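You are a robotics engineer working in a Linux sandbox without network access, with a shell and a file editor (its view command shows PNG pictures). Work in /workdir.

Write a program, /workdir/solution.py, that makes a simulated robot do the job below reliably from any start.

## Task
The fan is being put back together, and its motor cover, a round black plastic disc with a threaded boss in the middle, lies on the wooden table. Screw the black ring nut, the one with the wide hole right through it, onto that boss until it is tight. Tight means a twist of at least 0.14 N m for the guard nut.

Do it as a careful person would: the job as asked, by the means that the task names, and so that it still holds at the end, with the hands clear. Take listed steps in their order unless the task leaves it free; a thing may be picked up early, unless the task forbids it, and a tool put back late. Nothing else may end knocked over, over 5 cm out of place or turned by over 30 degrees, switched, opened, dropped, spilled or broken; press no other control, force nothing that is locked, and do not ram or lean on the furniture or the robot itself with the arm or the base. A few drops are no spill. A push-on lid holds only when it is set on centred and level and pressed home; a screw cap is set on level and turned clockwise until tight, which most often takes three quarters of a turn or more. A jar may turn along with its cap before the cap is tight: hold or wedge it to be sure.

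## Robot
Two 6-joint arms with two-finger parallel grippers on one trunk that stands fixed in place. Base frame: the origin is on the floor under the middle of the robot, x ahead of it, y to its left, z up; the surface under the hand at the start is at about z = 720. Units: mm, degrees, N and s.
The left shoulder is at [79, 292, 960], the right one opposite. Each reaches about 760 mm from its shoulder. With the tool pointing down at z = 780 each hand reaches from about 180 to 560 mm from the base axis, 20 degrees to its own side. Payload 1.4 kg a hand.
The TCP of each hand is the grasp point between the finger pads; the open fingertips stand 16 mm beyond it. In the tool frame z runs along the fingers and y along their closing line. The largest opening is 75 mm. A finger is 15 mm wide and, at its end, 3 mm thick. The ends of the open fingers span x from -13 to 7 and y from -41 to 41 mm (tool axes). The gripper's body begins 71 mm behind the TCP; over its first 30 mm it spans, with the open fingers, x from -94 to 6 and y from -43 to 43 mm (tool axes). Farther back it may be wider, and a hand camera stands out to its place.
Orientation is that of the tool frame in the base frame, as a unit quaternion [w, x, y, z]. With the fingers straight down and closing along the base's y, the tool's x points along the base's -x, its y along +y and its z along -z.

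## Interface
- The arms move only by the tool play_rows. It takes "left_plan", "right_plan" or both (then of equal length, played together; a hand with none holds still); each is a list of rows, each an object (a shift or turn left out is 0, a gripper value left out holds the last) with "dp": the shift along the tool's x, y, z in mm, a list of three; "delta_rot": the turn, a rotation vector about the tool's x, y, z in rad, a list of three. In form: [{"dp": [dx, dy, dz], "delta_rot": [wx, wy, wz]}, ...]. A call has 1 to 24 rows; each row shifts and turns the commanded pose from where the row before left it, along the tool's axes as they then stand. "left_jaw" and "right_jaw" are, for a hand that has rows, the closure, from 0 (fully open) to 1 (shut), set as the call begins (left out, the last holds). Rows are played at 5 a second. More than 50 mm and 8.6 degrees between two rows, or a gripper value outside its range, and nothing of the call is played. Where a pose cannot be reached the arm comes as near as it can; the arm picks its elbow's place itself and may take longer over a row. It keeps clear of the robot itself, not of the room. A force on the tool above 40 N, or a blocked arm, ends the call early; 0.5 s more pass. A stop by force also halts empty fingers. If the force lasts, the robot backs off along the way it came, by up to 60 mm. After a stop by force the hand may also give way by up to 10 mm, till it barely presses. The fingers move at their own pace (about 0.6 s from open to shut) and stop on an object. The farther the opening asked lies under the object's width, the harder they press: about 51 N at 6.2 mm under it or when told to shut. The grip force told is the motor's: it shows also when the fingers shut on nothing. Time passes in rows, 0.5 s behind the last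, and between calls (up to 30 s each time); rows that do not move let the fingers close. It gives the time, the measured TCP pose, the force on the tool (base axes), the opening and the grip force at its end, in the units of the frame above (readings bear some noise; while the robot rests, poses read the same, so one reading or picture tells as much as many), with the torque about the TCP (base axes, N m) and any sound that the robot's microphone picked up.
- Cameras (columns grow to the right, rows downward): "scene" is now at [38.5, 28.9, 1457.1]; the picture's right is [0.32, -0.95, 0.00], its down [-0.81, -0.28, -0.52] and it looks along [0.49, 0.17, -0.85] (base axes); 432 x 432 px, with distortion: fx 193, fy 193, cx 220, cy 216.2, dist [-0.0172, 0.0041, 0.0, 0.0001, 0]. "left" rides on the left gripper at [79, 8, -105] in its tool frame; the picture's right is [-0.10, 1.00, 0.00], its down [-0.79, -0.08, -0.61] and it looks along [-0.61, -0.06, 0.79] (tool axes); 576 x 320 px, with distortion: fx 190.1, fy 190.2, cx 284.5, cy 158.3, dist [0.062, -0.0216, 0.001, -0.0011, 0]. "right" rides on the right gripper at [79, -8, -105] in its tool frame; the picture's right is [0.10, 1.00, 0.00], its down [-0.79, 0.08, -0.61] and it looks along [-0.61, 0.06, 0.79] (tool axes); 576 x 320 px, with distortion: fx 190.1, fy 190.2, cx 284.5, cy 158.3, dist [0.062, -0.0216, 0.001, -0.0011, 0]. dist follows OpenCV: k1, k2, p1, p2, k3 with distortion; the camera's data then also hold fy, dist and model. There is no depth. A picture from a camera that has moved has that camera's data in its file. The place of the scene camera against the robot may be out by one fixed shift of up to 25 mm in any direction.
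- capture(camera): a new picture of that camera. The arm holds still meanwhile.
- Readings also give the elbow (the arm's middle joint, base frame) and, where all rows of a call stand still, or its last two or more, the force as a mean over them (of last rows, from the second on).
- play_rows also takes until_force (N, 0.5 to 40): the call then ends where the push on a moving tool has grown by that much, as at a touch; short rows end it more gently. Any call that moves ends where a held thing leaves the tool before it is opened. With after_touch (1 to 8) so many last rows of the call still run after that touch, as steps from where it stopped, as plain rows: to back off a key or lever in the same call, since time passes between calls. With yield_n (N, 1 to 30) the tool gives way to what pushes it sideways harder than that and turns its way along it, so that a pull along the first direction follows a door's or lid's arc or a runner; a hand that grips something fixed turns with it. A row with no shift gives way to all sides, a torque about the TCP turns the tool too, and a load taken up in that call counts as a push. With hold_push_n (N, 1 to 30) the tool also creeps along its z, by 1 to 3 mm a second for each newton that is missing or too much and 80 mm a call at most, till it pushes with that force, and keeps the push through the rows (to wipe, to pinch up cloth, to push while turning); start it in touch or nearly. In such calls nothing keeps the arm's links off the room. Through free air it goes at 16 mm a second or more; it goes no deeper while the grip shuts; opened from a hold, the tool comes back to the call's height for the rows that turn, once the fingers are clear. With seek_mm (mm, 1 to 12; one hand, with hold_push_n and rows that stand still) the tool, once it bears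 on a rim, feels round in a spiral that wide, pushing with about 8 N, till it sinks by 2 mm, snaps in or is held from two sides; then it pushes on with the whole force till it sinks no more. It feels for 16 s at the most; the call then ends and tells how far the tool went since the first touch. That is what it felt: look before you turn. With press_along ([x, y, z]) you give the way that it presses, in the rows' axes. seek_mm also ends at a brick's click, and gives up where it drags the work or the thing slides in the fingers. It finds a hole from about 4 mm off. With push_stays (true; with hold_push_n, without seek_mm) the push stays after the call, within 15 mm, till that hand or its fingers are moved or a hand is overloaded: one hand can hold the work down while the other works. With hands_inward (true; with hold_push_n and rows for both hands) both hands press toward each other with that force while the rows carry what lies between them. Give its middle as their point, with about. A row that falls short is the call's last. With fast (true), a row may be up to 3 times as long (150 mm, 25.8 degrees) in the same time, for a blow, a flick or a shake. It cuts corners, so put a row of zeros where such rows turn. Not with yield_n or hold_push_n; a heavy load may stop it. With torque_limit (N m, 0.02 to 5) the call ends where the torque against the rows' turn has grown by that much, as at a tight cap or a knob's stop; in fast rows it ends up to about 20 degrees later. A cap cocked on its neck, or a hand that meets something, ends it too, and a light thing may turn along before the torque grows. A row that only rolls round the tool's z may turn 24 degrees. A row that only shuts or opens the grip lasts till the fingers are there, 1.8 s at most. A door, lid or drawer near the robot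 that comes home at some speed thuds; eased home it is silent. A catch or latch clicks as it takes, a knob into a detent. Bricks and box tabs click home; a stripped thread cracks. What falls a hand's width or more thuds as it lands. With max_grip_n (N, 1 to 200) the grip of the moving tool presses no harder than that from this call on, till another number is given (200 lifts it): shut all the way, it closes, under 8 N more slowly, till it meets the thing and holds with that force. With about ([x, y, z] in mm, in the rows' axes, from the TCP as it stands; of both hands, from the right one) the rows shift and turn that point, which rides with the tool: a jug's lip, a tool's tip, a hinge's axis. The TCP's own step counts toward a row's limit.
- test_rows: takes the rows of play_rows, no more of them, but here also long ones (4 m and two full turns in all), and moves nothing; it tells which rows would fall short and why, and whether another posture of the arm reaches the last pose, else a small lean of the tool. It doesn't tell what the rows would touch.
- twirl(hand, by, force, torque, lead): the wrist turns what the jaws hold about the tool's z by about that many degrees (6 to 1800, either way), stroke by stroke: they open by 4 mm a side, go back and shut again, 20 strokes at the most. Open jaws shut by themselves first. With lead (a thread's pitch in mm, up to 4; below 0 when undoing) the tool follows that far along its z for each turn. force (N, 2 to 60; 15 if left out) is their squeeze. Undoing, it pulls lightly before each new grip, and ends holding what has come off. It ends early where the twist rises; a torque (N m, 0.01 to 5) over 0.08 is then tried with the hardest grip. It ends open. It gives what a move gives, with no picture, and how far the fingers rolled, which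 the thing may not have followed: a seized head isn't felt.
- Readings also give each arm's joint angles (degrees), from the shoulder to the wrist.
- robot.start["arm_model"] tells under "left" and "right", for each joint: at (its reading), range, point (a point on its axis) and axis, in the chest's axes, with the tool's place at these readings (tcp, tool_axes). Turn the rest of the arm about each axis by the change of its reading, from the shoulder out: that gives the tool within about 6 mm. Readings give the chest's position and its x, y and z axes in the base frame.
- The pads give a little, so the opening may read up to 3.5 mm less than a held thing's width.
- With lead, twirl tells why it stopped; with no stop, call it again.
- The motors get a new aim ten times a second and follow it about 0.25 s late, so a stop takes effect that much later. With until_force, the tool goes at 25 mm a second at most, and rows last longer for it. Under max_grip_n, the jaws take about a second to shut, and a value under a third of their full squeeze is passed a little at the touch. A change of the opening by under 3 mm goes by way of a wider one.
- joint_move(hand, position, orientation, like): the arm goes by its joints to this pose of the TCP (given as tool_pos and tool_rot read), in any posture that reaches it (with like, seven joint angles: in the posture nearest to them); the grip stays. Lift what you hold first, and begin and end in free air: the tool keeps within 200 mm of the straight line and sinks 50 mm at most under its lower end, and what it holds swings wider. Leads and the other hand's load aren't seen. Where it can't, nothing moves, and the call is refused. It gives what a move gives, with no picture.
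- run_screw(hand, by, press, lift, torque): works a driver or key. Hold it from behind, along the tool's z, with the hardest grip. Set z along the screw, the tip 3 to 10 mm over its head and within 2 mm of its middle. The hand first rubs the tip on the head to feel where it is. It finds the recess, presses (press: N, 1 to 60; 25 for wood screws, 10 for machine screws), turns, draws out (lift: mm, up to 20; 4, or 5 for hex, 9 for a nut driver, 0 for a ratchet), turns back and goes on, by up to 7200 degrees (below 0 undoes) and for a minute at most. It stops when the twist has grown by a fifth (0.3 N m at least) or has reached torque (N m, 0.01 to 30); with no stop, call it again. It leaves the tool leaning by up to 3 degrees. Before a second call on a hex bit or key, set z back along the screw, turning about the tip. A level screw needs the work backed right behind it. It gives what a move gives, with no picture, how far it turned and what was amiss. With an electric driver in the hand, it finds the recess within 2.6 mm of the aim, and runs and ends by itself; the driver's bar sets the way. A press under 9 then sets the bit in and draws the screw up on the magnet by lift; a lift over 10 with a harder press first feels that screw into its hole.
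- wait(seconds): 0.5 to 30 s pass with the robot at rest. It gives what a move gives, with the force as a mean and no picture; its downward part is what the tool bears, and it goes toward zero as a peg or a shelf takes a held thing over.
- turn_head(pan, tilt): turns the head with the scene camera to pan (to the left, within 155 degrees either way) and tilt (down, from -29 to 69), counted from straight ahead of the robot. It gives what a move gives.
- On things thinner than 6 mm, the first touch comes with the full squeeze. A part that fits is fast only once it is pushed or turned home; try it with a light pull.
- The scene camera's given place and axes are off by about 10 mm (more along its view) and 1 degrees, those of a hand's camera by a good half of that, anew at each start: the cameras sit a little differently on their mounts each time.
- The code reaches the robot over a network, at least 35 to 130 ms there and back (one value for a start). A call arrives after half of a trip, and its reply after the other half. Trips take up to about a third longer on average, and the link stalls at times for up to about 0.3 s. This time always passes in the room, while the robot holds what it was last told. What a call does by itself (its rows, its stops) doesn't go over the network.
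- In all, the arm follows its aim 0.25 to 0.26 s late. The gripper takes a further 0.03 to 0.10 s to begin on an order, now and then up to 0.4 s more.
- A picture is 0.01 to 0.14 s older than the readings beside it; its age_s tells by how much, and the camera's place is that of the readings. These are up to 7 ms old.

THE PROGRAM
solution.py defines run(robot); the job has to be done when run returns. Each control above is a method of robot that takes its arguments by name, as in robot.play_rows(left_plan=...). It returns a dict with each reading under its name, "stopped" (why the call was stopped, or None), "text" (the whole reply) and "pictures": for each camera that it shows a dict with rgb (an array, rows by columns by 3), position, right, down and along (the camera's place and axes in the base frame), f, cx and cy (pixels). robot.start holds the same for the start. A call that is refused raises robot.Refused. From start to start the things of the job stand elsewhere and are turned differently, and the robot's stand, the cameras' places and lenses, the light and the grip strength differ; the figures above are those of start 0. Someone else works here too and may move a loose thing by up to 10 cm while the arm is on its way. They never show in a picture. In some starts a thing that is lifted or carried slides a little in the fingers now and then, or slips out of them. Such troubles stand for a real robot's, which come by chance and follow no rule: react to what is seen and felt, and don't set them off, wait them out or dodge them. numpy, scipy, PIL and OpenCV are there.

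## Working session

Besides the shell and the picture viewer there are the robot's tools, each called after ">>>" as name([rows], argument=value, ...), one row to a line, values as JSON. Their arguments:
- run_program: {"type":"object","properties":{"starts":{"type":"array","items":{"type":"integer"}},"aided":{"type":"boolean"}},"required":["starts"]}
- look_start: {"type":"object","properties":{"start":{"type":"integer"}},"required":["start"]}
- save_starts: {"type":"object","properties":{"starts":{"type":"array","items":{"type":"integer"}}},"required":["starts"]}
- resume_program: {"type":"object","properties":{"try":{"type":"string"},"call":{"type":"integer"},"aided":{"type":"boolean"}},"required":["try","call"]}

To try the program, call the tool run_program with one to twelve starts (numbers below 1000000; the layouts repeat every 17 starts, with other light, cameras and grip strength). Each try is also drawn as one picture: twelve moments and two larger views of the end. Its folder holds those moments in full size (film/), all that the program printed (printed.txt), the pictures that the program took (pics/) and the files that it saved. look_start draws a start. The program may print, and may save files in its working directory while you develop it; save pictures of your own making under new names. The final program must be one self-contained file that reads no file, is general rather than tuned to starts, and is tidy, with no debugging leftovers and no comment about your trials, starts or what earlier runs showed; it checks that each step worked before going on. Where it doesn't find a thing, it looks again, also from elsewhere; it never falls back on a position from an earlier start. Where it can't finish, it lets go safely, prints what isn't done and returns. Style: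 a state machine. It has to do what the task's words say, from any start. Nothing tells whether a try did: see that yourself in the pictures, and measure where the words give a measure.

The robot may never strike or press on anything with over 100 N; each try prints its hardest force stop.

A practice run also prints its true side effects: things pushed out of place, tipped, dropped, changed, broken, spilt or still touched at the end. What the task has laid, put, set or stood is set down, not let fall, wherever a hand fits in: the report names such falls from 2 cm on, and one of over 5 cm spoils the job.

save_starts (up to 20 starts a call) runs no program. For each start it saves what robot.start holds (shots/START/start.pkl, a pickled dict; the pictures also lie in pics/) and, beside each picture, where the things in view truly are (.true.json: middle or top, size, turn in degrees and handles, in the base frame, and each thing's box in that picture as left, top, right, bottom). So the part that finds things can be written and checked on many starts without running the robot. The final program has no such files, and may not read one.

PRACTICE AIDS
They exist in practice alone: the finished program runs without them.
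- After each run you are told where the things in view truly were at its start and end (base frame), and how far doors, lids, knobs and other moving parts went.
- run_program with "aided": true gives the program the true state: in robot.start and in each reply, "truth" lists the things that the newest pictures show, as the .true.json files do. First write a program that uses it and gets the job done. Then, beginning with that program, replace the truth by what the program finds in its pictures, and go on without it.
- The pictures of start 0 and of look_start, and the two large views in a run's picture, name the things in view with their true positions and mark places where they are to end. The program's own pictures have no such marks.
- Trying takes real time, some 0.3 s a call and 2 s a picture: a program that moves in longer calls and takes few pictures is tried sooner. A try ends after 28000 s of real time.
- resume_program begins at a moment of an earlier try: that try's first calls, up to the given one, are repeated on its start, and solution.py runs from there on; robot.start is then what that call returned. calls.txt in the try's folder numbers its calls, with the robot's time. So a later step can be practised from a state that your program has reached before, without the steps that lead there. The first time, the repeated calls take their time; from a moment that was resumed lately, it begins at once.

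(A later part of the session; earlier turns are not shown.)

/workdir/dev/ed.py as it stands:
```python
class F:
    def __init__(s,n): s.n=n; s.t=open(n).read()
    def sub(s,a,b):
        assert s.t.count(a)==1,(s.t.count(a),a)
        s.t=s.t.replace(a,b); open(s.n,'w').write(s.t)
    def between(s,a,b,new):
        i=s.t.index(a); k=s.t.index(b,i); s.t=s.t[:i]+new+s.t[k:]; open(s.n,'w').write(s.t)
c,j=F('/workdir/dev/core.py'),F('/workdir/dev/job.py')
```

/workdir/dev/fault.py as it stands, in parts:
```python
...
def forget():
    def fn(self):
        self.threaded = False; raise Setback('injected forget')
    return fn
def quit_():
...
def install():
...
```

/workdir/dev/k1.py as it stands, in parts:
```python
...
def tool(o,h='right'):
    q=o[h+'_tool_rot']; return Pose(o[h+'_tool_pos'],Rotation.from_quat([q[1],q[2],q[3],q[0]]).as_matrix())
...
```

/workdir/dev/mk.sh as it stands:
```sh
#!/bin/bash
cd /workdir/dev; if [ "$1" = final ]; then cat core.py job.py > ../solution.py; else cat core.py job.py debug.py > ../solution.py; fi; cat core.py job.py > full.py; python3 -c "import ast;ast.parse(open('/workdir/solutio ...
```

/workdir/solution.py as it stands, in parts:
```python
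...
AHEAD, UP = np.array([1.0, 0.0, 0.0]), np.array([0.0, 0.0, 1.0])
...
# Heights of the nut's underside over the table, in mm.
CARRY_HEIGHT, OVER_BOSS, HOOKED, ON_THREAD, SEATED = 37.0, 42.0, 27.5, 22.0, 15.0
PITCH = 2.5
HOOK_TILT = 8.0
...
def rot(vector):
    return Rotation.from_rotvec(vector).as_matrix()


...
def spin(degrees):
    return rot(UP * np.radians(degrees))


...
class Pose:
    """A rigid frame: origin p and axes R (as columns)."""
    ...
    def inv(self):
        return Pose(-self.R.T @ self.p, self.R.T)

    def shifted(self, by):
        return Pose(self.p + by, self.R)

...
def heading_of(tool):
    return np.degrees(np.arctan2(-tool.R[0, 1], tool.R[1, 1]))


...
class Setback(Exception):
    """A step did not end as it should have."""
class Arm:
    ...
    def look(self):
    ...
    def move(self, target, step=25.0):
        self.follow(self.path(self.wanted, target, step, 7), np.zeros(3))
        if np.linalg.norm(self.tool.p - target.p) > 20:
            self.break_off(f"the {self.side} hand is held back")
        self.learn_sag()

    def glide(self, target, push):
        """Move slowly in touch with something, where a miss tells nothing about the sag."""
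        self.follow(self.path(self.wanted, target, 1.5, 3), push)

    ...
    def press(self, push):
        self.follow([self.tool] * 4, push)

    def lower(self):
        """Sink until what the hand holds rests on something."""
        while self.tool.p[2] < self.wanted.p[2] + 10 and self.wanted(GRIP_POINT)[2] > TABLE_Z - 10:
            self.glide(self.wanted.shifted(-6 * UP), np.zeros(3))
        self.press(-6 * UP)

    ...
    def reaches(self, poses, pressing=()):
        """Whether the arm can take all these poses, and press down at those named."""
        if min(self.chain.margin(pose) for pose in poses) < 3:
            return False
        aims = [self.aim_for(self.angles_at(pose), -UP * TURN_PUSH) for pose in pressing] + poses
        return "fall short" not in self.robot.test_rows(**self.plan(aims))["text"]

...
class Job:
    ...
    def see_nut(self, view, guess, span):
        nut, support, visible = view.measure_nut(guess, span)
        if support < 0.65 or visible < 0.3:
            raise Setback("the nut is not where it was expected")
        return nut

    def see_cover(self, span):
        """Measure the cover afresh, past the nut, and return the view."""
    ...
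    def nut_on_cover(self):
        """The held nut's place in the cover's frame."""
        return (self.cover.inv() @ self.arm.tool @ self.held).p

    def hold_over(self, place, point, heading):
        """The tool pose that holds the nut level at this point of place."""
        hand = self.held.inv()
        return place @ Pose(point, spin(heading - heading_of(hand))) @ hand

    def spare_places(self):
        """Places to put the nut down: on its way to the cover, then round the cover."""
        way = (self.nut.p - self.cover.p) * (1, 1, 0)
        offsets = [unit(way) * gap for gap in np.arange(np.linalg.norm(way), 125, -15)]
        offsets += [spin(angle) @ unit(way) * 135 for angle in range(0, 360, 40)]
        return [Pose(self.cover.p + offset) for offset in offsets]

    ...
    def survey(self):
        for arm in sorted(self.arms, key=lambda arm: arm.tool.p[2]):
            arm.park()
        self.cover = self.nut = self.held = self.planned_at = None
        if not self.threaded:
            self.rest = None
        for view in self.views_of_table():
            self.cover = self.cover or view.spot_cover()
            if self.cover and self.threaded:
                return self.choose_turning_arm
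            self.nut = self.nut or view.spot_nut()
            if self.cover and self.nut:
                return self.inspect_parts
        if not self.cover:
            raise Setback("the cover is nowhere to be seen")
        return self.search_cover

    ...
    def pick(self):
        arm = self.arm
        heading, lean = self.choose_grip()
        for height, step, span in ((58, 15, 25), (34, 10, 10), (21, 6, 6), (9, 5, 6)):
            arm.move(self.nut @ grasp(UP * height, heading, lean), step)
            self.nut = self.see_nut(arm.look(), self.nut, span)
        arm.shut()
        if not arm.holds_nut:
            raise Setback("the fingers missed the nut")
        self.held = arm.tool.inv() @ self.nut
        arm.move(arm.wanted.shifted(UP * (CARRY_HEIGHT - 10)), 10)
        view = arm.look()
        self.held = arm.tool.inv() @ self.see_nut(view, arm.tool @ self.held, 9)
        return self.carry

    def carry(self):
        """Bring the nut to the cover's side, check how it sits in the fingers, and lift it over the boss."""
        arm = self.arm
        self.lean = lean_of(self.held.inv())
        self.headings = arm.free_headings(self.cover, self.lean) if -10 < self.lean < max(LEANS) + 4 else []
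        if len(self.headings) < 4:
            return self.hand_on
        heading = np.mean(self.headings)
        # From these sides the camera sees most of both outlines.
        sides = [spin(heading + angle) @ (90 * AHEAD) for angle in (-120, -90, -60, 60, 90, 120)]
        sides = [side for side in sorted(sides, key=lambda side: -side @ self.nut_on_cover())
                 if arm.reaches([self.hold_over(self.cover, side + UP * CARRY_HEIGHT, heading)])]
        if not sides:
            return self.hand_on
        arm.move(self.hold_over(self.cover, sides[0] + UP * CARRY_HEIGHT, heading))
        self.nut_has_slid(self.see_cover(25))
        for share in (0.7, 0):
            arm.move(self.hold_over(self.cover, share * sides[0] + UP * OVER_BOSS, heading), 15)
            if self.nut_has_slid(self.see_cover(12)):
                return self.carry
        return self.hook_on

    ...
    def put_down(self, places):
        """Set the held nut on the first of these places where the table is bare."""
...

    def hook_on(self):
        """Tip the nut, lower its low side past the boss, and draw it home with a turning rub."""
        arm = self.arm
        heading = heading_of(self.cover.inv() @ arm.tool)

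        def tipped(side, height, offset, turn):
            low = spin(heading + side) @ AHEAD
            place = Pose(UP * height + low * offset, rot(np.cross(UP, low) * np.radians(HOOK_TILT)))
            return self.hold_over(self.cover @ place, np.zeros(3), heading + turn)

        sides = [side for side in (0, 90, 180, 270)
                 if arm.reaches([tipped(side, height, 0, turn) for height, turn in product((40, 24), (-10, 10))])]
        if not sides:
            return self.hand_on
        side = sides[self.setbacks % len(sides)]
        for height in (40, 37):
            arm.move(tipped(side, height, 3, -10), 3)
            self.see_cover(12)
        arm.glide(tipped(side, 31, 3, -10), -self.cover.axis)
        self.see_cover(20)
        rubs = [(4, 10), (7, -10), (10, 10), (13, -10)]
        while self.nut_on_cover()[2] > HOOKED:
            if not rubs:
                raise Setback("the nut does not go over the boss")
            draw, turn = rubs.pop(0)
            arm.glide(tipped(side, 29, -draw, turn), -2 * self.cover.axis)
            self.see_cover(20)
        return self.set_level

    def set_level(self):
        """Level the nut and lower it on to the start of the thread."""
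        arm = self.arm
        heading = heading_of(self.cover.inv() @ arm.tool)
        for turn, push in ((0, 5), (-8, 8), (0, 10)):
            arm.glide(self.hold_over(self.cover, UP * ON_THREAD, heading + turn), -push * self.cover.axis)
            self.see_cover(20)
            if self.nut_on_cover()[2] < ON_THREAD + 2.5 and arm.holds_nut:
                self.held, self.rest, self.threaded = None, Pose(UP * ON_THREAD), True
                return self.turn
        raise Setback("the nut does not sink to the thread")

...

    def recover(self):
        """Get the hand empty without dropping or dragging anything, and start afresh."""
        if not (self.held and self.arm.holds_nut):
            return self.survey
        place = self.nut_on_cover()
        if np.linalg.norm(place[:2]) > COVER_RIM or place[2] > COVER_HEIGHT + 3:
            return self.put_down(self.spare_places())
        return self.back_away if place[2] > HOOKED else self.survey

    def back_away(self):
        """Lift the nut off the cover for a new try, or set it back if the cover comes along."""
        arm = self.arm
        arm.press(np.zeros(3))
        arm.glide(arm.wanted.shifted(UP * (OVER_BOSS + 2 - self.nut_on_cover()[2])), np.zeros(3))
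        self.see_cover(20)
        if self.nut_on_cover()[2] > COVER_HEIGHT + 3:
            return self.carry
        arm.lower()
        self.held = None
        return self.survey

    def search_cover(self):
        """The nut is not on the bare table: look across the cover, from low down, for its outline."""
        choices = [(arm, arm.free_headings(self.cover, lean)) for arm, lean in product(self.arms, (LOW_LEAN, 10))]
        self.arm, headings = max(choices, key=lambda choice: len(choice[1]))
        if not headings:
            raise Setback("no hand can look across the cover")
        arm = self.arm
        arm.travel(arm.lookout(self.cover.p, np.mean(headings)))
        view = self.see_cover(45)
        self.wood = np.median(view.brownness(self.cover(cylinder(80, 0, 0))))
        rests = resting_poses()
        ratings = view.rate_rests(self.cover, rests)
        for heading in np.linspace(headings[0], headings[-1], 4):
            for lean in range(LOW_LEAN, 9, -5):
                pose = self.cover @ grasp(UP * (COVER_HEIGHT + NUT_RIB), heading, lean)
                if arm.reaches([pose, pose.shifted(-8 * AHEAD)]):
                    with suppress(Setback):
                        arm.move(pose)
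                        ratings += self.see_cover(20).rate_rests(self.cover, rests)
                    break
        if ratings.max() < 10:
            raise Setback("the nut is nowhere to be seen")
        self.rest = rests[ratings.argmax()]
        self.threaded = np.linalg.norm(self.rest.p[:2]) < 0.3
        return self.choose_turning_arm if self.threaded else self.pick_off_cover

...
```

```bash
cd /workdir && grep -v '^ *$' runs/023_start12/printed.txt | awk '/FAULT/{f=1} /== survey/{f=0} f' | head -22| cut -c1-185; echo; grep -v '^ *$' runs/023_start8/printed.txt | awk '/FAULT/{f=1} /== survey/{f=0} f' | head -8 | cut -c1-185;  grep -v '^ *$' runs/023_start8/printed.txt | grep TRUE | sed 's/\(#[0-9]* [a-z]*\).*TRUE/\1/' | head -20
```

```text
FAULT at hook_on ('slide', 0, -6, 0)
== hook_on right 38.4 cpu 2
   #90 mv r 40.9 [302.6 110.3 770.9] hd 94 e [1.5 0.  2.8] [0.8 0.1 0.1] F [-2.9, -5.5, 0.8] Tz 0.06 w 58.6
   #91 cover [302.2  97.  720.4] [1.1 1.5] h0 s1.00 v0.55 NUT [ 0.4  3.  42. ] [-1.8  6.5] h95 TRUE [300 110 764] y31 t7 [301 103 736] y96 t0
   #92 mv r 42.0 [302.3 110.9 766.7] hd 93 e [0.8 1.1 1.4] [-0.1 -0.2 -0.2] F [-1.6, -3.1, 0.8] Tz 0.03 w 58.6
   #93 cover [302.1  97.1 720.9] [1.1 1.5] h0 s1.00 v0.56 NUT [ 0.2  3.5 37.6] [-2.   7.8] h95 TRUE [300 110 759] y31 t8 [301 103 736] y96 t0
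   #94 mv r 43.8 [301.8 111.3 765.9] hd 93 e [0.5 1.3 6.1] [ 0.1 -0.2 -0.2] F [0.5, 0.6, 6.0] Tz 0.04 w 58.6
   #95 cover [302.1  96.7 720.3] [1.2 1.5] h0 s1.00 v0.55 NUT [-0.2  4.2 37.3] [-2.1  7.8] h95 TRUE [300 111 759] y31 t8 [301 103 736] y96 t0
   #96 mv r 46.4 [298.8 114.8 765.8] hd 113 e [-1.4 12.4  8.2] [ 2.6  0.  -0.1] F [-3.9, -2.1, 5.0] Tz -0.08 w 58.6
   #97 cover [304.8  95.5 720.1] [1.  1.5] h0 s1.00 v0.51 NUT [-3.3  9.9 36.9] [-1.7  5.2] h115 TRUE [296 116 759] y51 t6 [301 103 736] y97 t0
   #98 mv r 49.0 [304.  109.4 766.2] hd 94 e [-2.  10.5  8.8] [2.5 0.4 0.6] F [1.7, 2.1, 3.9] Tz 0.07 w 58.6
   #99 cover [304.2  95.2 720. ] [1.  1.4] h0 s1.00 v0.56 NUT [-0.1  3.9 37.5] [-1.6  5.5] h95 TRUE [300 110 759] y32 t6 [301 103 736] y97 t0
   #100 mv r 51.5 [300.7 113.2 766.1] hd 114 e [-2.9 18.1  8.6] [3.6 0.3 0.2] F [-3.7, 0.1, 4.4] Tz -0.11 w 58.6
   #101 cover [305.4  95.1 720.1] [0.9 1.5] h0 s1.00 v0.52 NUT [-2.1  8.9 37.1] [-1.4  4.1] h115 TRUE [297 115 759] y52 t4 [301 103 736] y96 t0
   #102 mv r 54.1 [305.5 106.9 766.5] hd 94 e [-2.5 14.1  8.9] [2.9 0.1 0.4] F [2.5, 4.6, 3.7] Tz 0.04 w 58.6
   #103 cover [304.8  94.8 719.6] [0.9 1.4] h0 s1.00 v0.56 NUT [ 0.8  2.  37.9] [-1.9  5. ] h95 TRUE [301 108 760] y32 t5 [301 103 736] y96 t0
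Setback in hook_on: the nut does not go over the boss
== recover right 54.1 cpu 3
== put_down right 54.1 cpu 3
   #105 mv r 57.8 [562.1 -72.4 764.2] hd 24 e [-2.1  0.2 -0.2] [-0.1  0.2 -0. ] F [1.4, 0.5, 0.4] Tz 0.02 w 58.6
   #108 mv r 59.1 [557.2 -65.1 765.1] hd 25 e [ 5.5 -0.6  0.6] [ 0.3 -1.  -0.4] F [5.5, 0.0, -0.2] Tz 0.06 w 58.6
   #111 mv r 60.3 [540.7 -53.9 764.7] hd 27 e [1.7 2.4 0.3] [-0.2 -0.3  0.1] F [8.7, 3.3, -1.5] Tz -0.01 w 58.6

FAULT at carry ('moved', 'cover', 70, -60)
== carry right 27.0 cpu 2
   free right 21 [-76.6 143.4]
   #91 mv r 30.8 [578.3 -53.2 778.6] hd 34 e [2.7 1.3 6.2] [ 0.1 -0.9  0.1] F [-4.8, -1.8, 0.2] Tz -0.03 w 58.6
   #92 cover [467.2 -31.1 726. ] [-1.3 -3.5] h0 s0.15 v0.48 NUT [108.9 -21.6  42.1] [-0.9  0.6] h34 TRUE [576 -63 772] y-25 t1 [425  30 736] y19 t0
Setback in carry: the cover is not where it was expected
== recover right 30.8 cpu 2
== put_down right 30.8 cpu 2
   #10 cover [566 -71 728] y-45 t0 [425  30 736] y19 t0
   #14 nut [566 -71 728] y-45 t0 [425  30 736] y19 t0
   #52 nut [566 -71 728] y-45 t0 [425  30 736] y19 t0
   #54 nut [566 -71 728] y-45 t0 [425  30 736] y19 t0
   #56 nut [566 -71 728] y-45 t0 [425  30 736] y19 t0
   #58 nut [566 -71 728] y-45 t0 [425  30 736] y19 t0
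   #61 nut [559 -73 746] y-45 t1 [425  30 736] y19 t0
   #92 cover [576 -63 772] y-25 t1 [425  30 736] y19 t0
   #123 cover [374 -88 728] y-23 t0 [364  32 736] y34 t0
   #127 nut [374 -88 728] y-23 t0 [364  32 736] y34 t0
   #174 nut [374 -88 728] y-23 t0 [364  32 736] y34 t0
   #176 nut [374 -88 728] y-23 t0 [364  32 736] y34 t0
   #178 nut [374 -88 728] y-23 t0 [364  32 736] y34 t0
   #180 nut [374 -88 728] y-23 t0 [364  32 736] y34 t0
   #183 nut [374 -88 751] y-23 t0 [364  32 736] y34 t0
   #214 cover [351 -54 763] y-41 t1 [364  32 736] y34 t0
   #216 cover [354 -31 770] y-41 t0 [364  32 736] y34 t0
   #218 cover [364  31 769] y-41 t0 [364  32 736] y34 t0
   #224 cover [368  34 769] y-51 t8 [364  32 736] y34 t0
   #226 cover [368  35 765] y-51 t8 [364  32 736] y34 t0
```

```bash
cd /workdir && for s in 9 5; do grep -v '^ *$' runs/023_start$s/printed.txt | awk '/== carry/{f=1} /== turn/{f=0} f' | grep -v ' mv ' | cut -c1-175; echo; done
```

```text
== carry right 48.0 cpu 3
   free right 20 [-71.4 138.6]
   #139 cover [356.8 -63.9 722.2] [ 2.3 -1.5] h-0 s0.98 v0.67 NUT [ 80.6 -38.7  34.2] [-0.4  0.5] h35 TRUE [ 441 -103  762] y-29 t1 [362 -61 736] y129 t0
   #141 cover [356.9 -63.  721.1] [ 2.3 -1.2] h-0 s0.99 v0.56 NUT [ 57.5 -29.4  43.6] [-0. -0.] h35 TRUE [419 -93 771] y-28 t1 [362 -61 736] y129 t0
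   #143 cover [357.2 -60.6 718.3] [ 2.2 -0.9] h-0 s1.00 v0.71 NUT [-1.7 -3.6 44.4] [ 0.3 -0.6] h35 TRUE [360 -64 772] y-28 t0 [362 -61 736] y129 t0
== hook_on right 55.5 cpu 3
   #149 cover [356.9 -61.1 716.7] [ 2.5 -0.5] h0 s1.00 v0.71 NUT [-2.4  3.2 42. ] [-4.8  5.8] h24 TRUE [360 -56 769] y-38 t8 [362 -61 736] y129 t0
   #151 cover [357.1 -61.3 717.2] [ 2.5 -0.5] h-0 s1.00 v0.74 NUT [-3.   2.7 36. ] [-4.5  6.7] h25 TRUE [359 -57 763] y-38 t8 [362 -61 736] y129 t0
   #153 cover [357.7 -62.6 716.8] [ 2.7 -0.5] h0 s1.00 v0.77 NUT [-3.1  2.8 31.1] [-4.5  6.7] h24 TRUE [359 -57 759] y-38 t8 [362 -61 736] y129 t0
   #155 cover [359.  -63.9 717.6] [ 2.3 -0.8] h-0 s1.00 v0.70 NUT [ 0.  -0.5 28.2] [-4.   6.3] h45 TRUE [361 -61 756] y-18 t8 [362 -62 736] y129 t0
   #157 cover [361.2 -68.8 717.2] [ 2.5 -0.6] h-0 s1.00 v0.76 NUT [-0.3 -0.4 29.4] [-4.2  6.1] h25 TRUE [365 -67 757] y-38 t8 [366 -68 736] y128 t0
   #159 cover [364.4 -76.5 717.8] [ 2.3 -0.8] h-0 s1.00 v0.71 NUT [-0.  -0.5 26. ] [-3.6  6.8] h45 TRUE [367 -74 754] y-18 t8 [367 -75 736] y132 t0
== set_level right 68.1 cpu 4
   #161 cover [364.3 -76.2 717.9] [ 2.2 -1. ] h-0 s1.00 v0.78 NUT [-0.2 -0.4 22. ] [0.3 0.1] h44 TRUE [367 -74 750] y-19 t0 [367 -74 736] y132 t0

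== carry right 27.0 cpu 2
   free right 20 [-70. 150.]
   #91 cover [382.8 -28.4 722.5] [-2.2 -1.8] h0 s0.98 v0.67 NUT [ 87.  -29.9  37.4] [-0.   0.3] h40 TRUE [470 -70 765] y-19 t0 [383 -40 736] y-73 t0
   #93 cover [382.7 -28.  723.4] [-2.1 -1.7] h0 s0.99 v0.59 NUT [ 58.8 -22.7  41.4] [-0.1  0.1] h40 TRUE [442 -63 769] y-19 t0 [383 -40 736] y-73 t0
   #95 cover [381.1 -26.8 725.2] [-2.2 -1.9] h0 s1.00 v0.71 NUT [ 1.1 -2.  39.3] [-0.  0.] h40 TRUE [384 -42 767] y-19 t0 [383 -40 736] y-73 t0
FAULT at hook_on ('slide', 6, -2, -6)
== hook_on right 33.8 cpu 2
   #101 cover [381.6 -28.2 721.8] [-2.  -1.5] h0 s1.00 v0.72 NUT [ 3.5  1.8 45.1] [5.7 4.4] h30 TRUE [392 -34 772] y-30 t14 [383 -40 736] y-73 t0
   #103 cover [380.8 -27.5 721.9] [-2.3 -1.5] h0 s1.00 v0.72 NUT [ 5.6  2.7 38.4] [6.1 4.8] h30 TRUE [394 -33 765] y-30 t14 [383 -40 736] y-73 t0
   #105 cover [379.6 -26.9 721.4] [-2.2 -1.6] h0 s1.00 v0.72 NUT [ 0.7  0.7 30.9] [6.2 5.4] h30 TRUE [389 -35 757] y-30 t15 [383 -40 736] y-73 t0
   #107 cover [379.2 -26.6 722.5] [-1.9 -1.7] h0 s1.00 v0.71 NUT [-0.8 -0.3 30.7] [5.1 4.9] h50 TRUE [386 -35 757] y-10 t14 [383 -40 736] y-73 t0
   #109 cover [379.2 -28.7 722.2] [-2.2 -1.7] h0 s1.00 v0.69 NUT [-4.3 -2.9 28.8] [5.8 5.5] h31 TRUE [383 -40 755] y-29 t14 [381 -41 736] y-73 t0
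   #111 cover [377.6 -27.5 722.4] [-1.9 -1.7] h0 s1.00 v0.70 NUT [-3.6 -4.  28.6] [4.8 4.7] h50 TRUE [382 -39 755] y-10 t13 [381 -41 736] y-73 t0
   #113 cover [372.9 -31.9 722.2] [-2.3 -1.7] h0 s1.00 v0.69 NUT [-4.6 -2.8 28.5] [6.1 5.2] h31 TRUE [376 -43 755] y-29 t14 [374 -44 736] y-79 t0
Setback in hook_on: the nut does not go over the boss
== recover right 49.1 cpu 3
== back_away right 49.1 cpu 3
   #116 cover [369.2 -32.3 722.7] [-2.3 -1.6] h0 s1.00 v0.68 NUT [-4.6 -3.1 40.3] [6.6 5.6] h31 TRUE [373 -45 767] y-29 t15 [371 -46 736] y-80 t0
== carry right 53.7 cpu 3
   free right 14 [-69.1 150.9]
   #147 cover [366.5 -30.4 725.5] [-1.8 -2.3] h0 s1.00 v0.55 NUT [-85.6  27.5  32.8] [-0.3  1.1] h41 TRUE [290 -14 759] y-18 t7 [371 -46 736] y-80 t0
   #147 nut [284.2  -0.4 756.2] [2.4 2.4] h41 s1.00 v0.67 grip [ 0.6 -0.   9.8] lean 19.8 roll -0.4 TRUE [290 -14 759] y-18 t7 [371 -46 736] y-80 t0
   #149 cover [368.5 -31.6 726.4] [-1.7 -2.3] h0 s1.00 v0.60 NUT [-63.3  21.4  40.7] [0.  0.3] h41 TRUE [308 -25 768] y-18 t1 [371 -46 736] y-80 t0
   #151 cover [370.5 -33.3 724.5] [-2. -2.] h0 s0.99 v0.72 NUT [-2.1  2.  45. ] [-0.2 -0.6] h41 TRUE [369 -44 773] y-18 t0 [371 -46 736] y-80 t0
== hook_on right 60.4 cpu 3
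   #157 cover [368.9 -30.8 724.6] [-2.2 -2.1] h0 s1.00 v0.71 NUT [-1.1 -0.7 39.7] [-4.8  6.4] h31 TRUE [369 -46 768] y-28 t8 [371 -46 736] y-80 t0
   #159 cover [368.5 -30.6 724.5] [-2.2 -2.2] h0 s1.00 v0.75 NUT [-1.5  2.7 35.9] [-5.2  5.9] h31 TRUE [369 -42 764] y-28 t8 [371 -46 736] y-80 t0
   #161 cover [368.3 -31.1 724.4] [-2.1 -2.2] h0 s1.00 v0.79 NUT [-2.6  3.  30.5] [-5.4  5.8] h31 TRUE [368 -42 759] y-28 t8 [371 -46 736] y-80 t0
   #163 cover [372.3 -33.5 724.4] [-2.  -2.1] h0 s1.00 v0.74 NUT [-2.7  2.  30.3] [-5.5  5.4] h51 TRUE [370 -43 758] y-8 t8 [374 -46 736] y-77 t0
   #165 cover [377.5 -37.2 724.2] [-2.1 -2.1] h0 s1.00 v0.79 NUT [-1.1  1.8 30. ] [-5.2  5.2] h31 TRUE [377 -47 758] y-27 t8 [379 -49 736] y-83 t0
   #167 cover [379.6 -46.3 724.3] [-2.1 -2. ] h0 s1.00 v0.75 NUT [ 0.2  0.  24.9] [-4.7  6.2] h51 TRUE [380 -57 753] y-8 t8 [381 -58 736] y-79 t0
== set_level right 72.8 cpu 3
   #169 cover [379.2 -46.5 723.4] [-2.1 -1.9] h0 s0.98 v0.78 NUT [ 0.1  0.2 21.5] [-0.2 -0.2] h51 TRUE [381 -58 750] y-8 t0 [381 -58 736] y-78 t0
```

```bash
cd /workdir/dev && python3 - <<'E'
from ed import *
c.sub("CARRY_HEIGHT, OVER_BOSS, HOOKED, ON_THREAD, SEATED = 37.0, 42.0, 27.5, 22.0, 15.0","CARRY_HEIGHT, HOOKED, ON_THREAD, SEATED = 44.0, 27.5, 22.0, 15.0")
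j.sub('''        self.threaded = False
        self.wood''','''        self.touching = self.threaded = False  # Whether the held nut has met the boss, and the thread has taken.
        self.wood''')
j.sub('''        arm.move(arm.wanted.shifted(UP * (CARRY_HEIGHT - 10)), 10)
        view = arm.look()
        self.held = arm.tool.inv() @ self.see_nut(view, arm.tool @ self.held, 9)
''','''        arm.move(arm.wanted.shifted(UP * 27), 10)
        view = arm.look()
        self.held = arm.tool.inv() @ self.see_nut(view, arm.tool @ self.held, 9)
        arm.move(self.hold_over(self.nut, UP * CARRY_HEIGHT, heading), 10)
''')
j.sub('''share * sides[0] + UP * OVER_BOSS''','''share * sides[0] + UP * CARRY_HEIGHT''')
j.sub("np.arange(np.linalg.norm(way), 125, -15)","np.arange(np.linalg.norm(way), 110, -15)")
j.between('    def hook_on','    def set_level','''    def hook_on(self):
        """Tip the nut, lower its low side past the boss, and draw it home with a turning rub."""
        arm = self.arm
        heading = heading_of(self.cover.inv() @ arm.tool)

        def tipped(low, height, offset, turn):
            place = Pose(UP * height + low * offset, rot(np.cross(UP, low) * np.radians(HOOK_TILT)))
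            return self.hold_over(self.cover @ place, np.zeros(3), heading + turn)

        sides = [low for low in (spin(heading + angle) @ AHEAD for angle in (0, 90, 180, 270))
                 if arm.reaches([tipped(low, height, 0, turn) for height, turn in product((40, 24), (-10, 10))])]
        if not sides:
            return self.hand_on
        low = sides[self.setbacks % len(sides)]
        self.touching = True
        for height in (40, 37):
            arm.move(tipped(low, height, 3, -10), 3)
            self.see_cover(12)
        arm.glide(tipped(low, 31, 3, -10), -self.cover.axis)
        self.see_cover(20)
        origin, rubs = self.cover.p, [(4, 10), (7, -10), (10, 10), (13, -10), (13, 10)]
        while self.nut_on_cover()[2] > HOOKED:
            if not rubs:
                raise Setback("the nut does not go over the boss")
            draw, turn = rubs.pop(0)
            # A cover that comes along is already caught: draw less and press more.
            dragged = np.clip((origin - self.cover.p) @ low, 0, draw)
            arm.glide(tipped(low, 29, dragged - draw, turn), -(2 + 0.4 * dragged) * self.cover.axis)
            self.see_cover(20)
        return self.set_level

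''')
j.between('    def recover','    def search_cover','''    def recover(self):
        """Get the hand empty without dropping or dragging anything, and start afresh."""
        if not (self.held and self.arm.holds_nut):
            return self.survey
        if not self.touching:
            return self.put_down(self.spare_places())
        return self.back_away if self.nut_on_cover()[2] > HOOKED else self.survey

    def back_away(self):
        """Lift the nut off the cover for a new try, or set it back if the cover comes along."""
        arm, before = self.arm, self.nut_on_cover()[2]
        lift = max(CARRY_HEIGHT + 3 - before, 14)
        arm.press(np.zeros(3))
        for _ in range(2):
            arm.move(arm.wanted.shifted(UP * lift / 2), 3)
        self.touching = False
        self.cover = self.cover.shifted(UP * 7)
        self.see_cover(25)
        if self.nut_on_cover()[2] > before + lift / 2:
            return self.carry
        arm.lower()
        self.held = None
        return self.survey

''')
j.sub('''        self.cover = self.nut = self.held = self.planned_at = None
''','''        self.cover = self.nut = self.held = self.planned_at = None
        self.touching = False
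''')
j.sub('''        self.cover = self.cover.shifted(UP * 7)
''','')
E
cat > f_a.py <<'E'
SHORT = 0.5
FAULTS = {1: ('hook_on', 'slide', 0, -3, 0), 3: ('hook_on', 'slide', -6, -3, 0), 6: ('set_level', 'slide', 0, -7, 0), 14: ('set_level', 'slide', 0, -3, 8),
          12: ('hook_on', 'slide', 0, -6, 0), 4: ('set_level', 'slide', 0, 0, -8), 5: ('hook_on', 'slide', 6, -2, -6),
          7: ('carry', 'moved', 'cover', -60, 20), 8: ('carry', 'moved', 'cover', 70, -60), 11: ('carry', 'moved', 'cover', -90, 40), 10: ('set_level', 'slide', 4, 3, 6)}
install()
E
./mk.sh && cat fault.py f_a.py >> ../solution.py
```

```text
(no output)
```

>>> run_program(starts=[1,3,4,5,6,7,8,9,10,11,12,14], aided=true)

```text
start 1: the program ran to its end; ended at 124 s after 530 calls; force stops 0; side effects: none; picture: runs/024_start1/film.png
truly, at the start (base frame, mm): motor cover middle [267.0, 42.0, 736.0], turned 91.0 degrees; grease brush middle [343.0, 272.0, 724.0], turned -45.0 degrees; guard nut middle [566.0, -71.0, 728.0], turned -45.0 degrees; spinner nut middle [481.0, 226.0, 733.0], turned -45.0 degrees; steel parts dish middle [537.0, 141.0, 733.0], turned -45.0 degrees; small oil cup middle [297.0, 368.0, 734.0], turned -45.0 degrees; rim ring clip middle [360.0, 479.0, 727.0], turned to 80.0 degrees (shut 0.0, open 80.0)
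truly, at the end (base frame, mm): motor cover middle [267.0, 37.0, 736.0], turned 91.0 degrees; small oil cup middle [297.0, 368.0, 734.0], turned -45.0 degrees; grease brush middle [343.0, 272.0, 724.0], turned -45.0 degrees; spinner nut middle [481.0, 226.0, 733.0], turned -45.0 degrees; guard nut middle [267.0, 37.0, 750.0], turned 43.0 degrees; steel parts dish middle [537.0, 141.0, 733.0], turned -45.0 degrees; left table drawer middle [322.0, 120.0, 611.0], slid to 0.0 (shut 0.0, open 300.0)
truly, parts that move: rim ring clip turns from 0 (shut) to 80 (open) degrees: 80 at the start, 80 to 80 on the way, 80 at the end; left table drawer slides from 0 (shut) to 300 (open) mm: 0 at the start, 0 to 0 on the way, 0 at the end

start 3: the program ran to its end; ended at 97 s after 197 calls; force stops 0; side effects: none; picture: runs/024_start3/film.png
truly, at the start (base frame, mm): motor cover middle [339.0, 87.0, 736.0], turned 156.0 degrees; guard nut middle [566.0, -71.0, 728.0], turned -45.0 degrees; grease brush middle [343.0, 272.0, 724.0], turned -45.0 degrees; spinner nut middle [481.0, 226.0, 733.0], turned -45.0 degrees; small oil cup middle [297.0, 368.0, 734.0], turned -45.0 degrees; steel parts dish middle [537.0, 141.0, 733.0], turned -45.0 degrees; right table drawer middle [643.0, -202.0, 611.0], slid to 0.0 (shut 0.0, open 300.0); rim ring clip middle [360.0, 479.0, 727.0], turned to 80.0 degrees (shut 0.0, open 80.0)
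truly, at the end (base frame, mm): motor cover middle [330.0, 73.0, 736.0], turned 157.0 degrees; small oil cup middle [297.0, 368.0, 734.0], turned -45.0 degrees; grease brush middle [343.0, 272.0, 724.0], turned -45.0 degrees; rim ring clip middle [360.0, 479.0, 727.0], turned to 80.0 degrees (shut 0.0, open 80.0); spinner nut middle [481.0, 226.0, 733.0], turned -45.0 degrees; guard nut middle [330.0, 73.0, 749.0], turned -37.0 degrees; steel parts dish middle [537.0, 141.0, 733.0], turned -45.0 degrees; left table drawer middle [322.0, 120.0, 611.0], slid to 0.0 (shut 0.0, open 300.0)
truly, parts that move: right table drawer slides from 0 (shut) to 300 (open) mm: 0 at the start, 0 to 0 on the way, 0 at the end; rim ring clip turns from 0 (shut) to 80 (open) degrees: 80 at the start, 80 to 80 on the way, 80 at the end; left table drawer slides from 0 (shut) to 300 (open) mm: 0 at the start, 0 to 0 on the way, 0 at the end

start 4: the program ran to its end; ended at 156 s after 530 calls; force stops 0; side effects: none; picture: runs/024_start4/film.png
truly, at the start (base frame, mm): motor cover middle [305.0, -11.0, 736.0], turned 63.0 degrees; grease brush middle [343.0, 272.0, 724.0], turned -45.0 degrees; spinner nut middle [481.0, 226.0, 733.0], turned -45.0 degrees; small oil cup middle [297.0, 368.0, 734.0], turned -45.0 degrees; guard nut middle [566.0, -71.0, 728.0], turned -45.0 degrees; steel parts dish middle [537.0, 141.0, 733.0], turned -45.0 degrees; left table drawer middle [322.0, 120.0, 611.0], slid to 0.0 (shut 0.0, open 300.0)
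truly, at the end (base frame, mm): motor cover middle [306.0, -15.0, 736.0], turned 62.0 degrees; small oil cup middle [297.0, 368.0, 734.0], turned -45.0 degrees; grease brush middle [343.0, 272.0, 724.0], turned -45.0 degrees; spinner nut middle [481.0, 226.0, 733.0], turned -45.0 degrees; guard nut middle [306.0, -15.0, 750.0], turned 27.0 degrees; steel parts dish middle [537.0, 141.0, 733.0], turned -45.0 degrees; left table drawer middle [322.0, 120.0, 611.0], slid to 0.0 (shut 0.0, open 300.0)
truly, parts that move: left table drawer slides from 0 (shut) to 300 (open) mm: 0 at the start, 0 to 0 on the way, 0 at the end; rim ring clip turns from 0 (shut) to 80 (open) degrees: 80 at the start, 80 to 80 on the way, 80 at the end; right table drawer slides from 0 (shut) to 300 (open) mm: 0 at the start, 0 to 0 on the way, 0 at the end

start 5: the program ran to its end; ended at 98 s after 210 calls; force stops 0; side effects: none; picture: runs/024_start5/film.png
truly, at the start (base frame, mm): motor cover middle [383.0, -40.0, 736.0], turned -73.0 degrees; guard nut middle [566.0, -71.0, 728.0], turned -45.0 degrees; grease brush middle [343.0, 272.0, 724.0], turned -45.0 degrees; spinner nut middle [481.0, 226.0, 733.0], turned -45.0 degrees; right table drawer middle [643.0, -202.0, 611.0], slid to 0.0 (shut 0.0, open 300.0); small oil cup middle [297.0, 368.0, 734.0], turned -45.0 degrees; steel parts dish middle [537.0, 141.0, 733.0], turned -45.0 degrees
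truly, at the end (base frame, mm): motor cover middle [369.0, -50.0, 736.0], turned -63.0 degrees; small oil cup middle [297.0, 368.0, 734.0], turned -45.0 degrees; grease brush middle [343.0, 272.0, 724.0], turned -45.0 degrees; spinner nut middle [481.0, 226.0, 733.0], turned -45.0 degrees; rim ring clip middle [360.0, 479.0, 727.0], turned to 80.0 degrees (shut 0.0, open 80.0); guard nut middle [369.0, -50.0, 749.0], turned -128.0 degrees; steel parts dish middle [537.0, 141.0, 733.0], turned -45.0 degrees; left table drawer middle [322.0, 120.0, 611.0], slid to 0.0 (shut 0.0, open 300.0)
truly, parts that move: right table drawer slides from 0 (shut) to 300 (open) mm: 0 at the start, 0 to 0 on the way, 0 at the end; rim ring clip turns from 0 (shut) to 80 (open) degrees: 80 at the start, 80 to 80 on the way, 80 at the end; left table drawer slides from 0 (shut) to 300 (open) mm: 0 at the start, 0 to 0 on the way, 0 at the end

start 6: the program ran to its end; ended at 124 s after 264 calls; force stops 0; side effects: none; picture: runs/024_start6/film.png
truly, at the start (base frame, mm): motor cover middle [469.0, 85.0, 736.0], turned 132.0 degrees; grease brush middle [342.0, 343.0, 724.0], turned -45.0 degrees; spinner nut middle [481.0, 297.0, 733.0], turned -45.0 degrees; steel parts dish middle [537.0, 212.0, 733.0], turned -45.0 degrees; left table drawer middle [322.0, 191.0, 611.0], slid to 0.0 (shut 0.0, open 300.0); small oil cup middle [297.0, 439.0, 734.0], turned -45.0 degrees; guard nut middle [566.0, 0.0, 728.0], turned -45.0 degrees; rim ring clip middle [360.0, 550.0, 727.0], turned to 80.0 degrees (shut 0.0, open 80.0)
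truly, at the end (base frame, mm): motor cover middle [482.0, 76.0, 736.0], turned 129.0 degrees; grease brush middle [342.0, 343.0, 724.0], turned -45.0 degrees; small oil cup middle [297.0, 439.0, 734.0], turned -45.0 degrees; spinner nut middle [481.0, 297.0, 733.0], turned -45.0 degrees; steel parts dish middle [537.0, 212.0, 733.0], turned -45.0 degrees; guard nut middle [482.0, 76.0, 750.0], turned -21.0 degrees; left table drawer middle [322.0, 191.0, 611.0], slid to 0.0 (shut 0.0, open 300.0)
truly, parts that move: left table drawer slides from 0 (shut) to 300 (open) mm: 0 at the start, 0 to 0 on the way, 0 at the end; rim ring clip turns from 0 (shut) to 80 (open) degrees: 80 at the start, 80 to 80 on the way, 80 at the end; right table drawer slides from 0 (shut) to 300 (open) mm: 0 at the start, 0 to 0 on the way, 0 at the end

start 7: the program ran to its end; ended at 132 s after 254 calls; force stops 0; side effects: none; picture: runs/024_start7/film.png
truly, at the start (base frame, mm): motor cover middle [320.0, 26.0, 736.0], turned 132.0 degrees; grease brush middle [343.0, 272.0, 724.0], turned -45.0 degrees; spinner nut middle [481.0, 226.0, 733.0], turned -45.0 degrees; steel parts dish middle [537.0, 141.0, 733.0], turned -45.0 degrees; small oil cup middle [297.0, 368.0, 734.0], turned -45.0 degrees; left table drawer middle [322.0, 120.0, 611.0], slid to 0.0 (shut 0.0, open 300.0); guard nut middle [566.0, -71.0, 728.0], turned -45.0 degrees; rim ring clip middle [360.0, 479.0, 727.0], turned to 80.0 degrees (shut 0.0, open 80.0); right table drawer middle [643.0, -202.0, 611.0], slid to 0.0 (shut 0.0, open 300.0)
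truly, at the end (base frame, mm): motor cover middle [321.0, 25.0, 736.0], turned 131.0 degrees; small oil cup middle [297.0, 368.0, 734.0], turned -45.0 degrees; grease brush middle [343.0, 272.0, 724.0], turned -45.0 degrees; rim ring clip middle [360.0, 479.0, 727.0], turned to 80.0 degrees (shut 0.0, open 80.0); spinner nut middle [481.0, 226.0, 733.0], turned -45.0 degrees; guard nut middle [321.0, 25.0, 749.0], turned -23.0 degrees; steel parts dish middle [537.0, 141.0, 733.0], turned -45.0 degrees; left table drawer middle [322.0, 120.0, 611.0], slid to 0.0 (shut 0.0, open 300.0)
truly, parts that move: left table drawer slides from 0 (shut) to 300 (open) mm: 0 at the start, 0 to 0 on the way, 0 at the end; rim ring clip turns from 0 (shut) to 80 (open) degrees: 80 at the start, 80 to 80 on the way, 80 at the end; right table drawer slides from 0 (shut) to 300 (open) mm: 0 at the start, 0 to 0 on the way, 0 at the end

start 8: the program ran to its end; ended at 568 s after 1206 calls; force stops 0; side effects: none; picture: runs/024_start8/film.png
truly, at the start (base frame, mm): motor cover middle [425.0, 30.0, 736.0], turned 19.0 degrees; grease brush middle [343.0, 272.0, 724.0], turned -45.0 degrees; spinner nut middle [481.0, 226.0, 733.0], turned -45.0 degrees; guard nut middle [566.0, -71.0, 728.0], turned -45.0 degrees; steel parts dish middle [537.0, 141.0, 733.0], turned -45.0 degrees; small oil cup middle [297.0, 368.0, 734.0], turned -45.0 degrees; left table drawer middle [322.0, 120.0, 611.0], slid to 0.0 (shut 0.0, open 300.0); right table drawer middle [643.0, -202.0, 611.0], slid to 0.0 (shut 0.0, open 300.0); rim ring clip middle [360.0, 479.0, 727.0], turned to 80.0 degrees (shut 0.0, open 80.0)
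truly, at the end (base frame, mm): motor cover middle [443.0, -19.0, 736.0], turned 19.0 degrees; small oil cup middle [297.0, 368.0, 734.0], turned -45.0 degrees; grease brush middle [343.0, 272.0, 724.0], turned -45.0 degrees; spinner nut middle [481.0, 226.0, 733.0], turned -45.0 degrees; guard nut middle [389.0, -38.0, 735.0], turned -23.0 degrees; steel parts dish middle [537.0, 141.0, 733.0], turned -45.0 degrees; left table drawer middle [322.0, 120.0, 611.0], slid to 0.0 (shut 0.0, open 300.0)
truly, parts that move: left table drawer slides from 0 (shut) to 300 (open) mm: 0 at the start, 0 to 0 on the way, 0 at the end; right table drawer slides from 0 (shut) to 300 (open) mm: 0 at the start, 0 to 0 on the way, 0 at the end; rim ring clip turns from 0 (shut) to 80 (open) degrees: 80 at the start, 80 to 80 on the way, 80 at the end

start 9: the program ran to its end; ended at 71 s after 149 calls; force stops 0; side effects: none; picture: runs/024_start9/film.png
truly, at the start (base frame, mm): motor cover middle [362.0, -61.0, 736.0], turned 129.0 degrees; grease brush middle [343.0, 272.0, 724.0], turned -45.0 degrees; spinner nut middle [481.0, 226.0, 733.0], turned -45.0 degrees; left table drawer middle [322.0, 120.0, 611.0], slid to 0.0 (shut 0.0, open 300.0); steel parts dish middle [537.0, 141.0, 733.0], turned -45.0 degrees; guard nut middle [566.0, -71.0, 728.0], turned -45.0 degrees; small oil cup middle [297.0, 368.0, 734.0], turned -45.0 degrees
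truly, at the end (base frame, mm): motor cover middle [361.0, -62.0, 736.0], turned 130.0 degrees; small oil cup middle [297.0, 368.0, 734.0], turned -45.0 degrees; grease brush middle [343.0, 272.0, 724.0], turned -45.0 degrees; spinner nut middle [481.0, 226.0, 733.0], turned -45.0 degrees; rim ring clip middle [360.0, 479.0, 727.0], turned to 80.0 degrees (shut 0.0, open 80.0); guard nut middle [361.0, -62.0, 749.0], turned -131.0 degrees; steel parts dish middle [537.0, 141.0, 733.0], turned -45.0 degrees; left table drawer middle [322.0, 120.0, 611.0], slid to 0.0 (shut 0.0, open 300.0)
truly, parts that move: left table drawer slides from 0 (shut) to 300 (open) mm: 0 at the start, 0 to 0 on the way, 0 at the end; rim ring clip turns from 0 (shut) to 80 (open) degrees: 80 at the start, 80 to 80 on the way, 80 at the end; right table drawer slides from 0 (shut) to 300 (open) mm: 0 at the start, 0 to 0 on the way, 0 at the end

start 10: the program ran to its end; ended at 68 s after 146 calls; force stops 0; side effects: none; picture: runs/024_start10/film.png
truly, at the start (base frame, mm): motor cover middle [298.0, 102.0, 736.0], turned -17.0 degrees; grease brush middle [343.0, 272.0, 724.0], turned -45.0 degrees; guard nut middle [566.0, -71.0, 728.0], turned -45.0 degrees; spinner nut middle [481.0, 226.0, 733.0], turned -45.0 degrees; small oil cup middle [297.0, 368.0, 734.0], turned -45.0 degrees; steel parts dish middle [537.0, 141.0, 733.0], turned -45.0 degrees; left table drawer middle [322.0, 120.0, 611.0], slid to 0.0 (shut 0.0, open 300.0); rim ring clip middle [360.0, 479.0, 727.0], turned to 80.0 degrees (shut 0.0, open 80.0); right table drawer middle [643.0, -202.0, 611.0], slid to 0.0 (shut 0.0, open 300.0)
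truly, at the end (base frame, mm): motor cover middle [298.0, 101.0, 736.0], turned -19.0 degrees; small oil cup middle [297.0, 368.0, 734.0], turned -45.0 degrees; grease brush middle [343.0, 272.0, 724.0], turned -45.0 degrees; guard nut middle [298.0, 101.0, 749.0], turned -8.0 degrees; rim ring clip middle [360.0, 479.0, 727.0], turned to 80.0 degrees (shut 0.0, open 80.0); spinner nut middle [481.0, 226.0, 733.0], turned -45.0 degrees; steel parts dish middle [537.0, 141.0, 733.0], turned -45.0 degrees; left table drawer middle [322.0, 120.0, 611.0], slid to 0.0 (shut 0.0, open 300.0)
truly, parts that move: left table drawer slides from 0 (shut) to 300 (open) mm: 0 at the start, 0 to 0 on the way, 0 at the end; rim ring clip turns from 0 (shut) to 80 (open) degrees: 80 at the start, 80 to 80 on the way, 80 at the end; right table drawer slides from 0 (shut) to 300 (open) mm: 0 at the start, 0 to 0 on the way, 0 at the end

start 11: the program ran to its end; ended at 125 s after 255 calls; force stops 0; side effects: none; picture: runs/024_start11/film.png
truly, at the start (base frame, mm): motor cover middle [395.0, 22.0, 736.0], turned -35.0 degrees; grease brush middle [343.0, 272.0, 724.0], turned -45.0 degrees; spinner nut middle [481.0, 226.0, 733.0], turned -45.0 degrees; small oil cup middle [297.0, 368.0, 734.0], turned -45.0 degrees; steel parts dish middle [537.0, 141.0, 733.0], turned -45.0 degrees; guard nut middle [566.0, -71.0, 728.0], turned -45.0 degrees; left table drawer middle [322.0, 120.0, 611.0], slid to 0.0 (shut 0.0, open 300.0); rim ring clip middle [360.0, 479.0, 727.0], turned to 80.0 degrees (shut 0.0, open 80.0)
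truly, at the end (base frame, mm): motor cover middle [395.0, 21.0, 736.0], turned -35.0 degrees; small oil cup middle [297.0, 368.0, 734.0], turned -45.0 degrees; grease brush middle [343.0, 272.0, 724.0], turned -45.0 degrees; rim ring clip middle [360.0, 479.0, 727.0], turned to 80.0 degrees (shut 0.0, open 80.0); spinner nut middle [481.0, 226.0, 733.0], turned -45.0 degrees; guard nut middle [395.0, 21.0, 749.0], turned -126.0 degrees; steel parts dish middle [537.0, 141.0, 733.0], turned -45.0 degrees; left table drawer middle [322.0, 120.0, 611.0], slid to 0.0 (shut 0.0, open 300.0)
truly, parts that move: left table drawer slides from 0 (shut) to 300 (open) mm: 0 at the start, 0 to 0 on the way, 0 at the end; rim ring clip turns from 0 (shut) to 80 (open) degrees: 80 at the start, 80 to 80 on the way, 80 at the end; right table drawer slides from 0 (shut) to 300 (open) mm: 0 at the start, 0 to 0 on the way, 0 at the end

start 12: the program ran to its end; ended at 104 s after 196 calls; force stops 0; side effects: none; picture: runs/024_start12/film.png
truly, at the start (base frame, mm): motor cover middle [301.0, 103.0, 736.0], turned 96.0 degrees; guard nut middle [566.0, -71.0, 728.0], turned -45.0 degrees; grease brush middle [343.0, 272.0, 724.0], turned -45.0 degrees; spinner nut middle [481.0, 226.0, 733.0], turned -45.0 degrees; small oil cup middle [297.0, 368.0, 734.0], turned -45.0 degrees; steel parts dish middle [537.0, 141.0, 733.0], turned -45.0 degrees; rim ring clip middle [360.0, 479.0, 727.0], turned to 80.0 degrees (shut 0.0, open 80.0)
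truly, at the end (base frame, mm): motor cover middle [301.0, 102.0, 736.0], turned 97.0 degrees; small oil cup middle [297.0, 368.0, 734.0], turned -45.0 degrees; grease brush middle [343.0, 272.0, 724.0], turned -45.0 degrees; guard nut middle [301.0, 102.0, 749.0], turned -21.0 degrees; rim ring clip middle [360.0, 479.0, 727.0], turned to 80.0 degrees (shut 0.0, open 80.0); spinner nut middle [481.0, 226.0, 733.0], turned -45.0 degrees; steel parts dish middle [537.0, 141.0, 733.0], turned -45.0 degrees; left table drawer middle [322.0, 120.0, 611.0], slid to 0.0 (shut 0.0, open 300.0)
truly, parts that move: rim ring clip turns from 0 (shut) to 80 (open) degrees: 80 at the start, 80 to 80 on the way, 80 at the end; left table drawer slides from 0 (shut) to 300 (open) mm: 0 at the start, 0 to 0 on the way, 0 at the end

start 14: the program ran to its end; ended at 70 s after 139 calls; force stops 0; side effects: none; picture: runs/024_start14/film.png
truly, at the start (base frame, mm): motor cover middle [316.0, 110.0, 736.0], turned -110.0 degrees; spinner nut middle [445.0, 262.0, 733.0], turned -45.0 degrees; grease brush middle [307.0, 307.0, 724.0], turned -45.0 degrees; guard nut middle [530.0, -35.0, 728.0], turned -45.0 degrees; steel parts dish middle [502.0, 177.0, 733.0], turned -45.0 degrees; small oil cup middle [262.0, 403.0, 734.0], turned -45.0 degrees; rim ring clip middle [325.0, 515.0, 727.0], turned to 80.0 degrees (shut 0.0, open 80.0); right table drawer middle [608.0, -166.0, 611.0], slid to 0.0 (shut 0.0, open 300.0)
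truly, at the end (base frame, mm): motor cover middle [316.0, 115.0, 736.0], turned -116.0 degrees; grease brush middle [307.0, 307.0, 724.0], turned -45.0 degrees; small oil cup middle [262.0, 403.0, 734.0], turned -45.0 degrees; spinner nut middle [445.0, 262.0, 733.0], turned -45.0 degrees; guard nut middle [316.0, 115.0, 750.0], turned -139.0 degrees; rim ring clip middle [325.0, 515.0, 727.0], turned to 80.0 degrees (shut 0.0, open 80.0); steel parts dish middle [502.0, 177.0, 733.0], turned -45.0 degrees; left table drawer middle [286.0, 155.0, 611.0], slid to 0.0 (shut 0.0, open 300.0)
truly, parts that move: rim ring clip turns from 0 (shut) to 80 (open) degrees: 80 at the start, 80 to 80 on the way, 80 at the end; right table drawer slides from 0 (shut) to 300 (open) mm: 0 at the start, 0 to 0 on the way, 0 at the end; left table drawer slides from 0 (shut) to 300 (open) mm: 0 at the start, 0 to 0 on the way, 0 at the end
```

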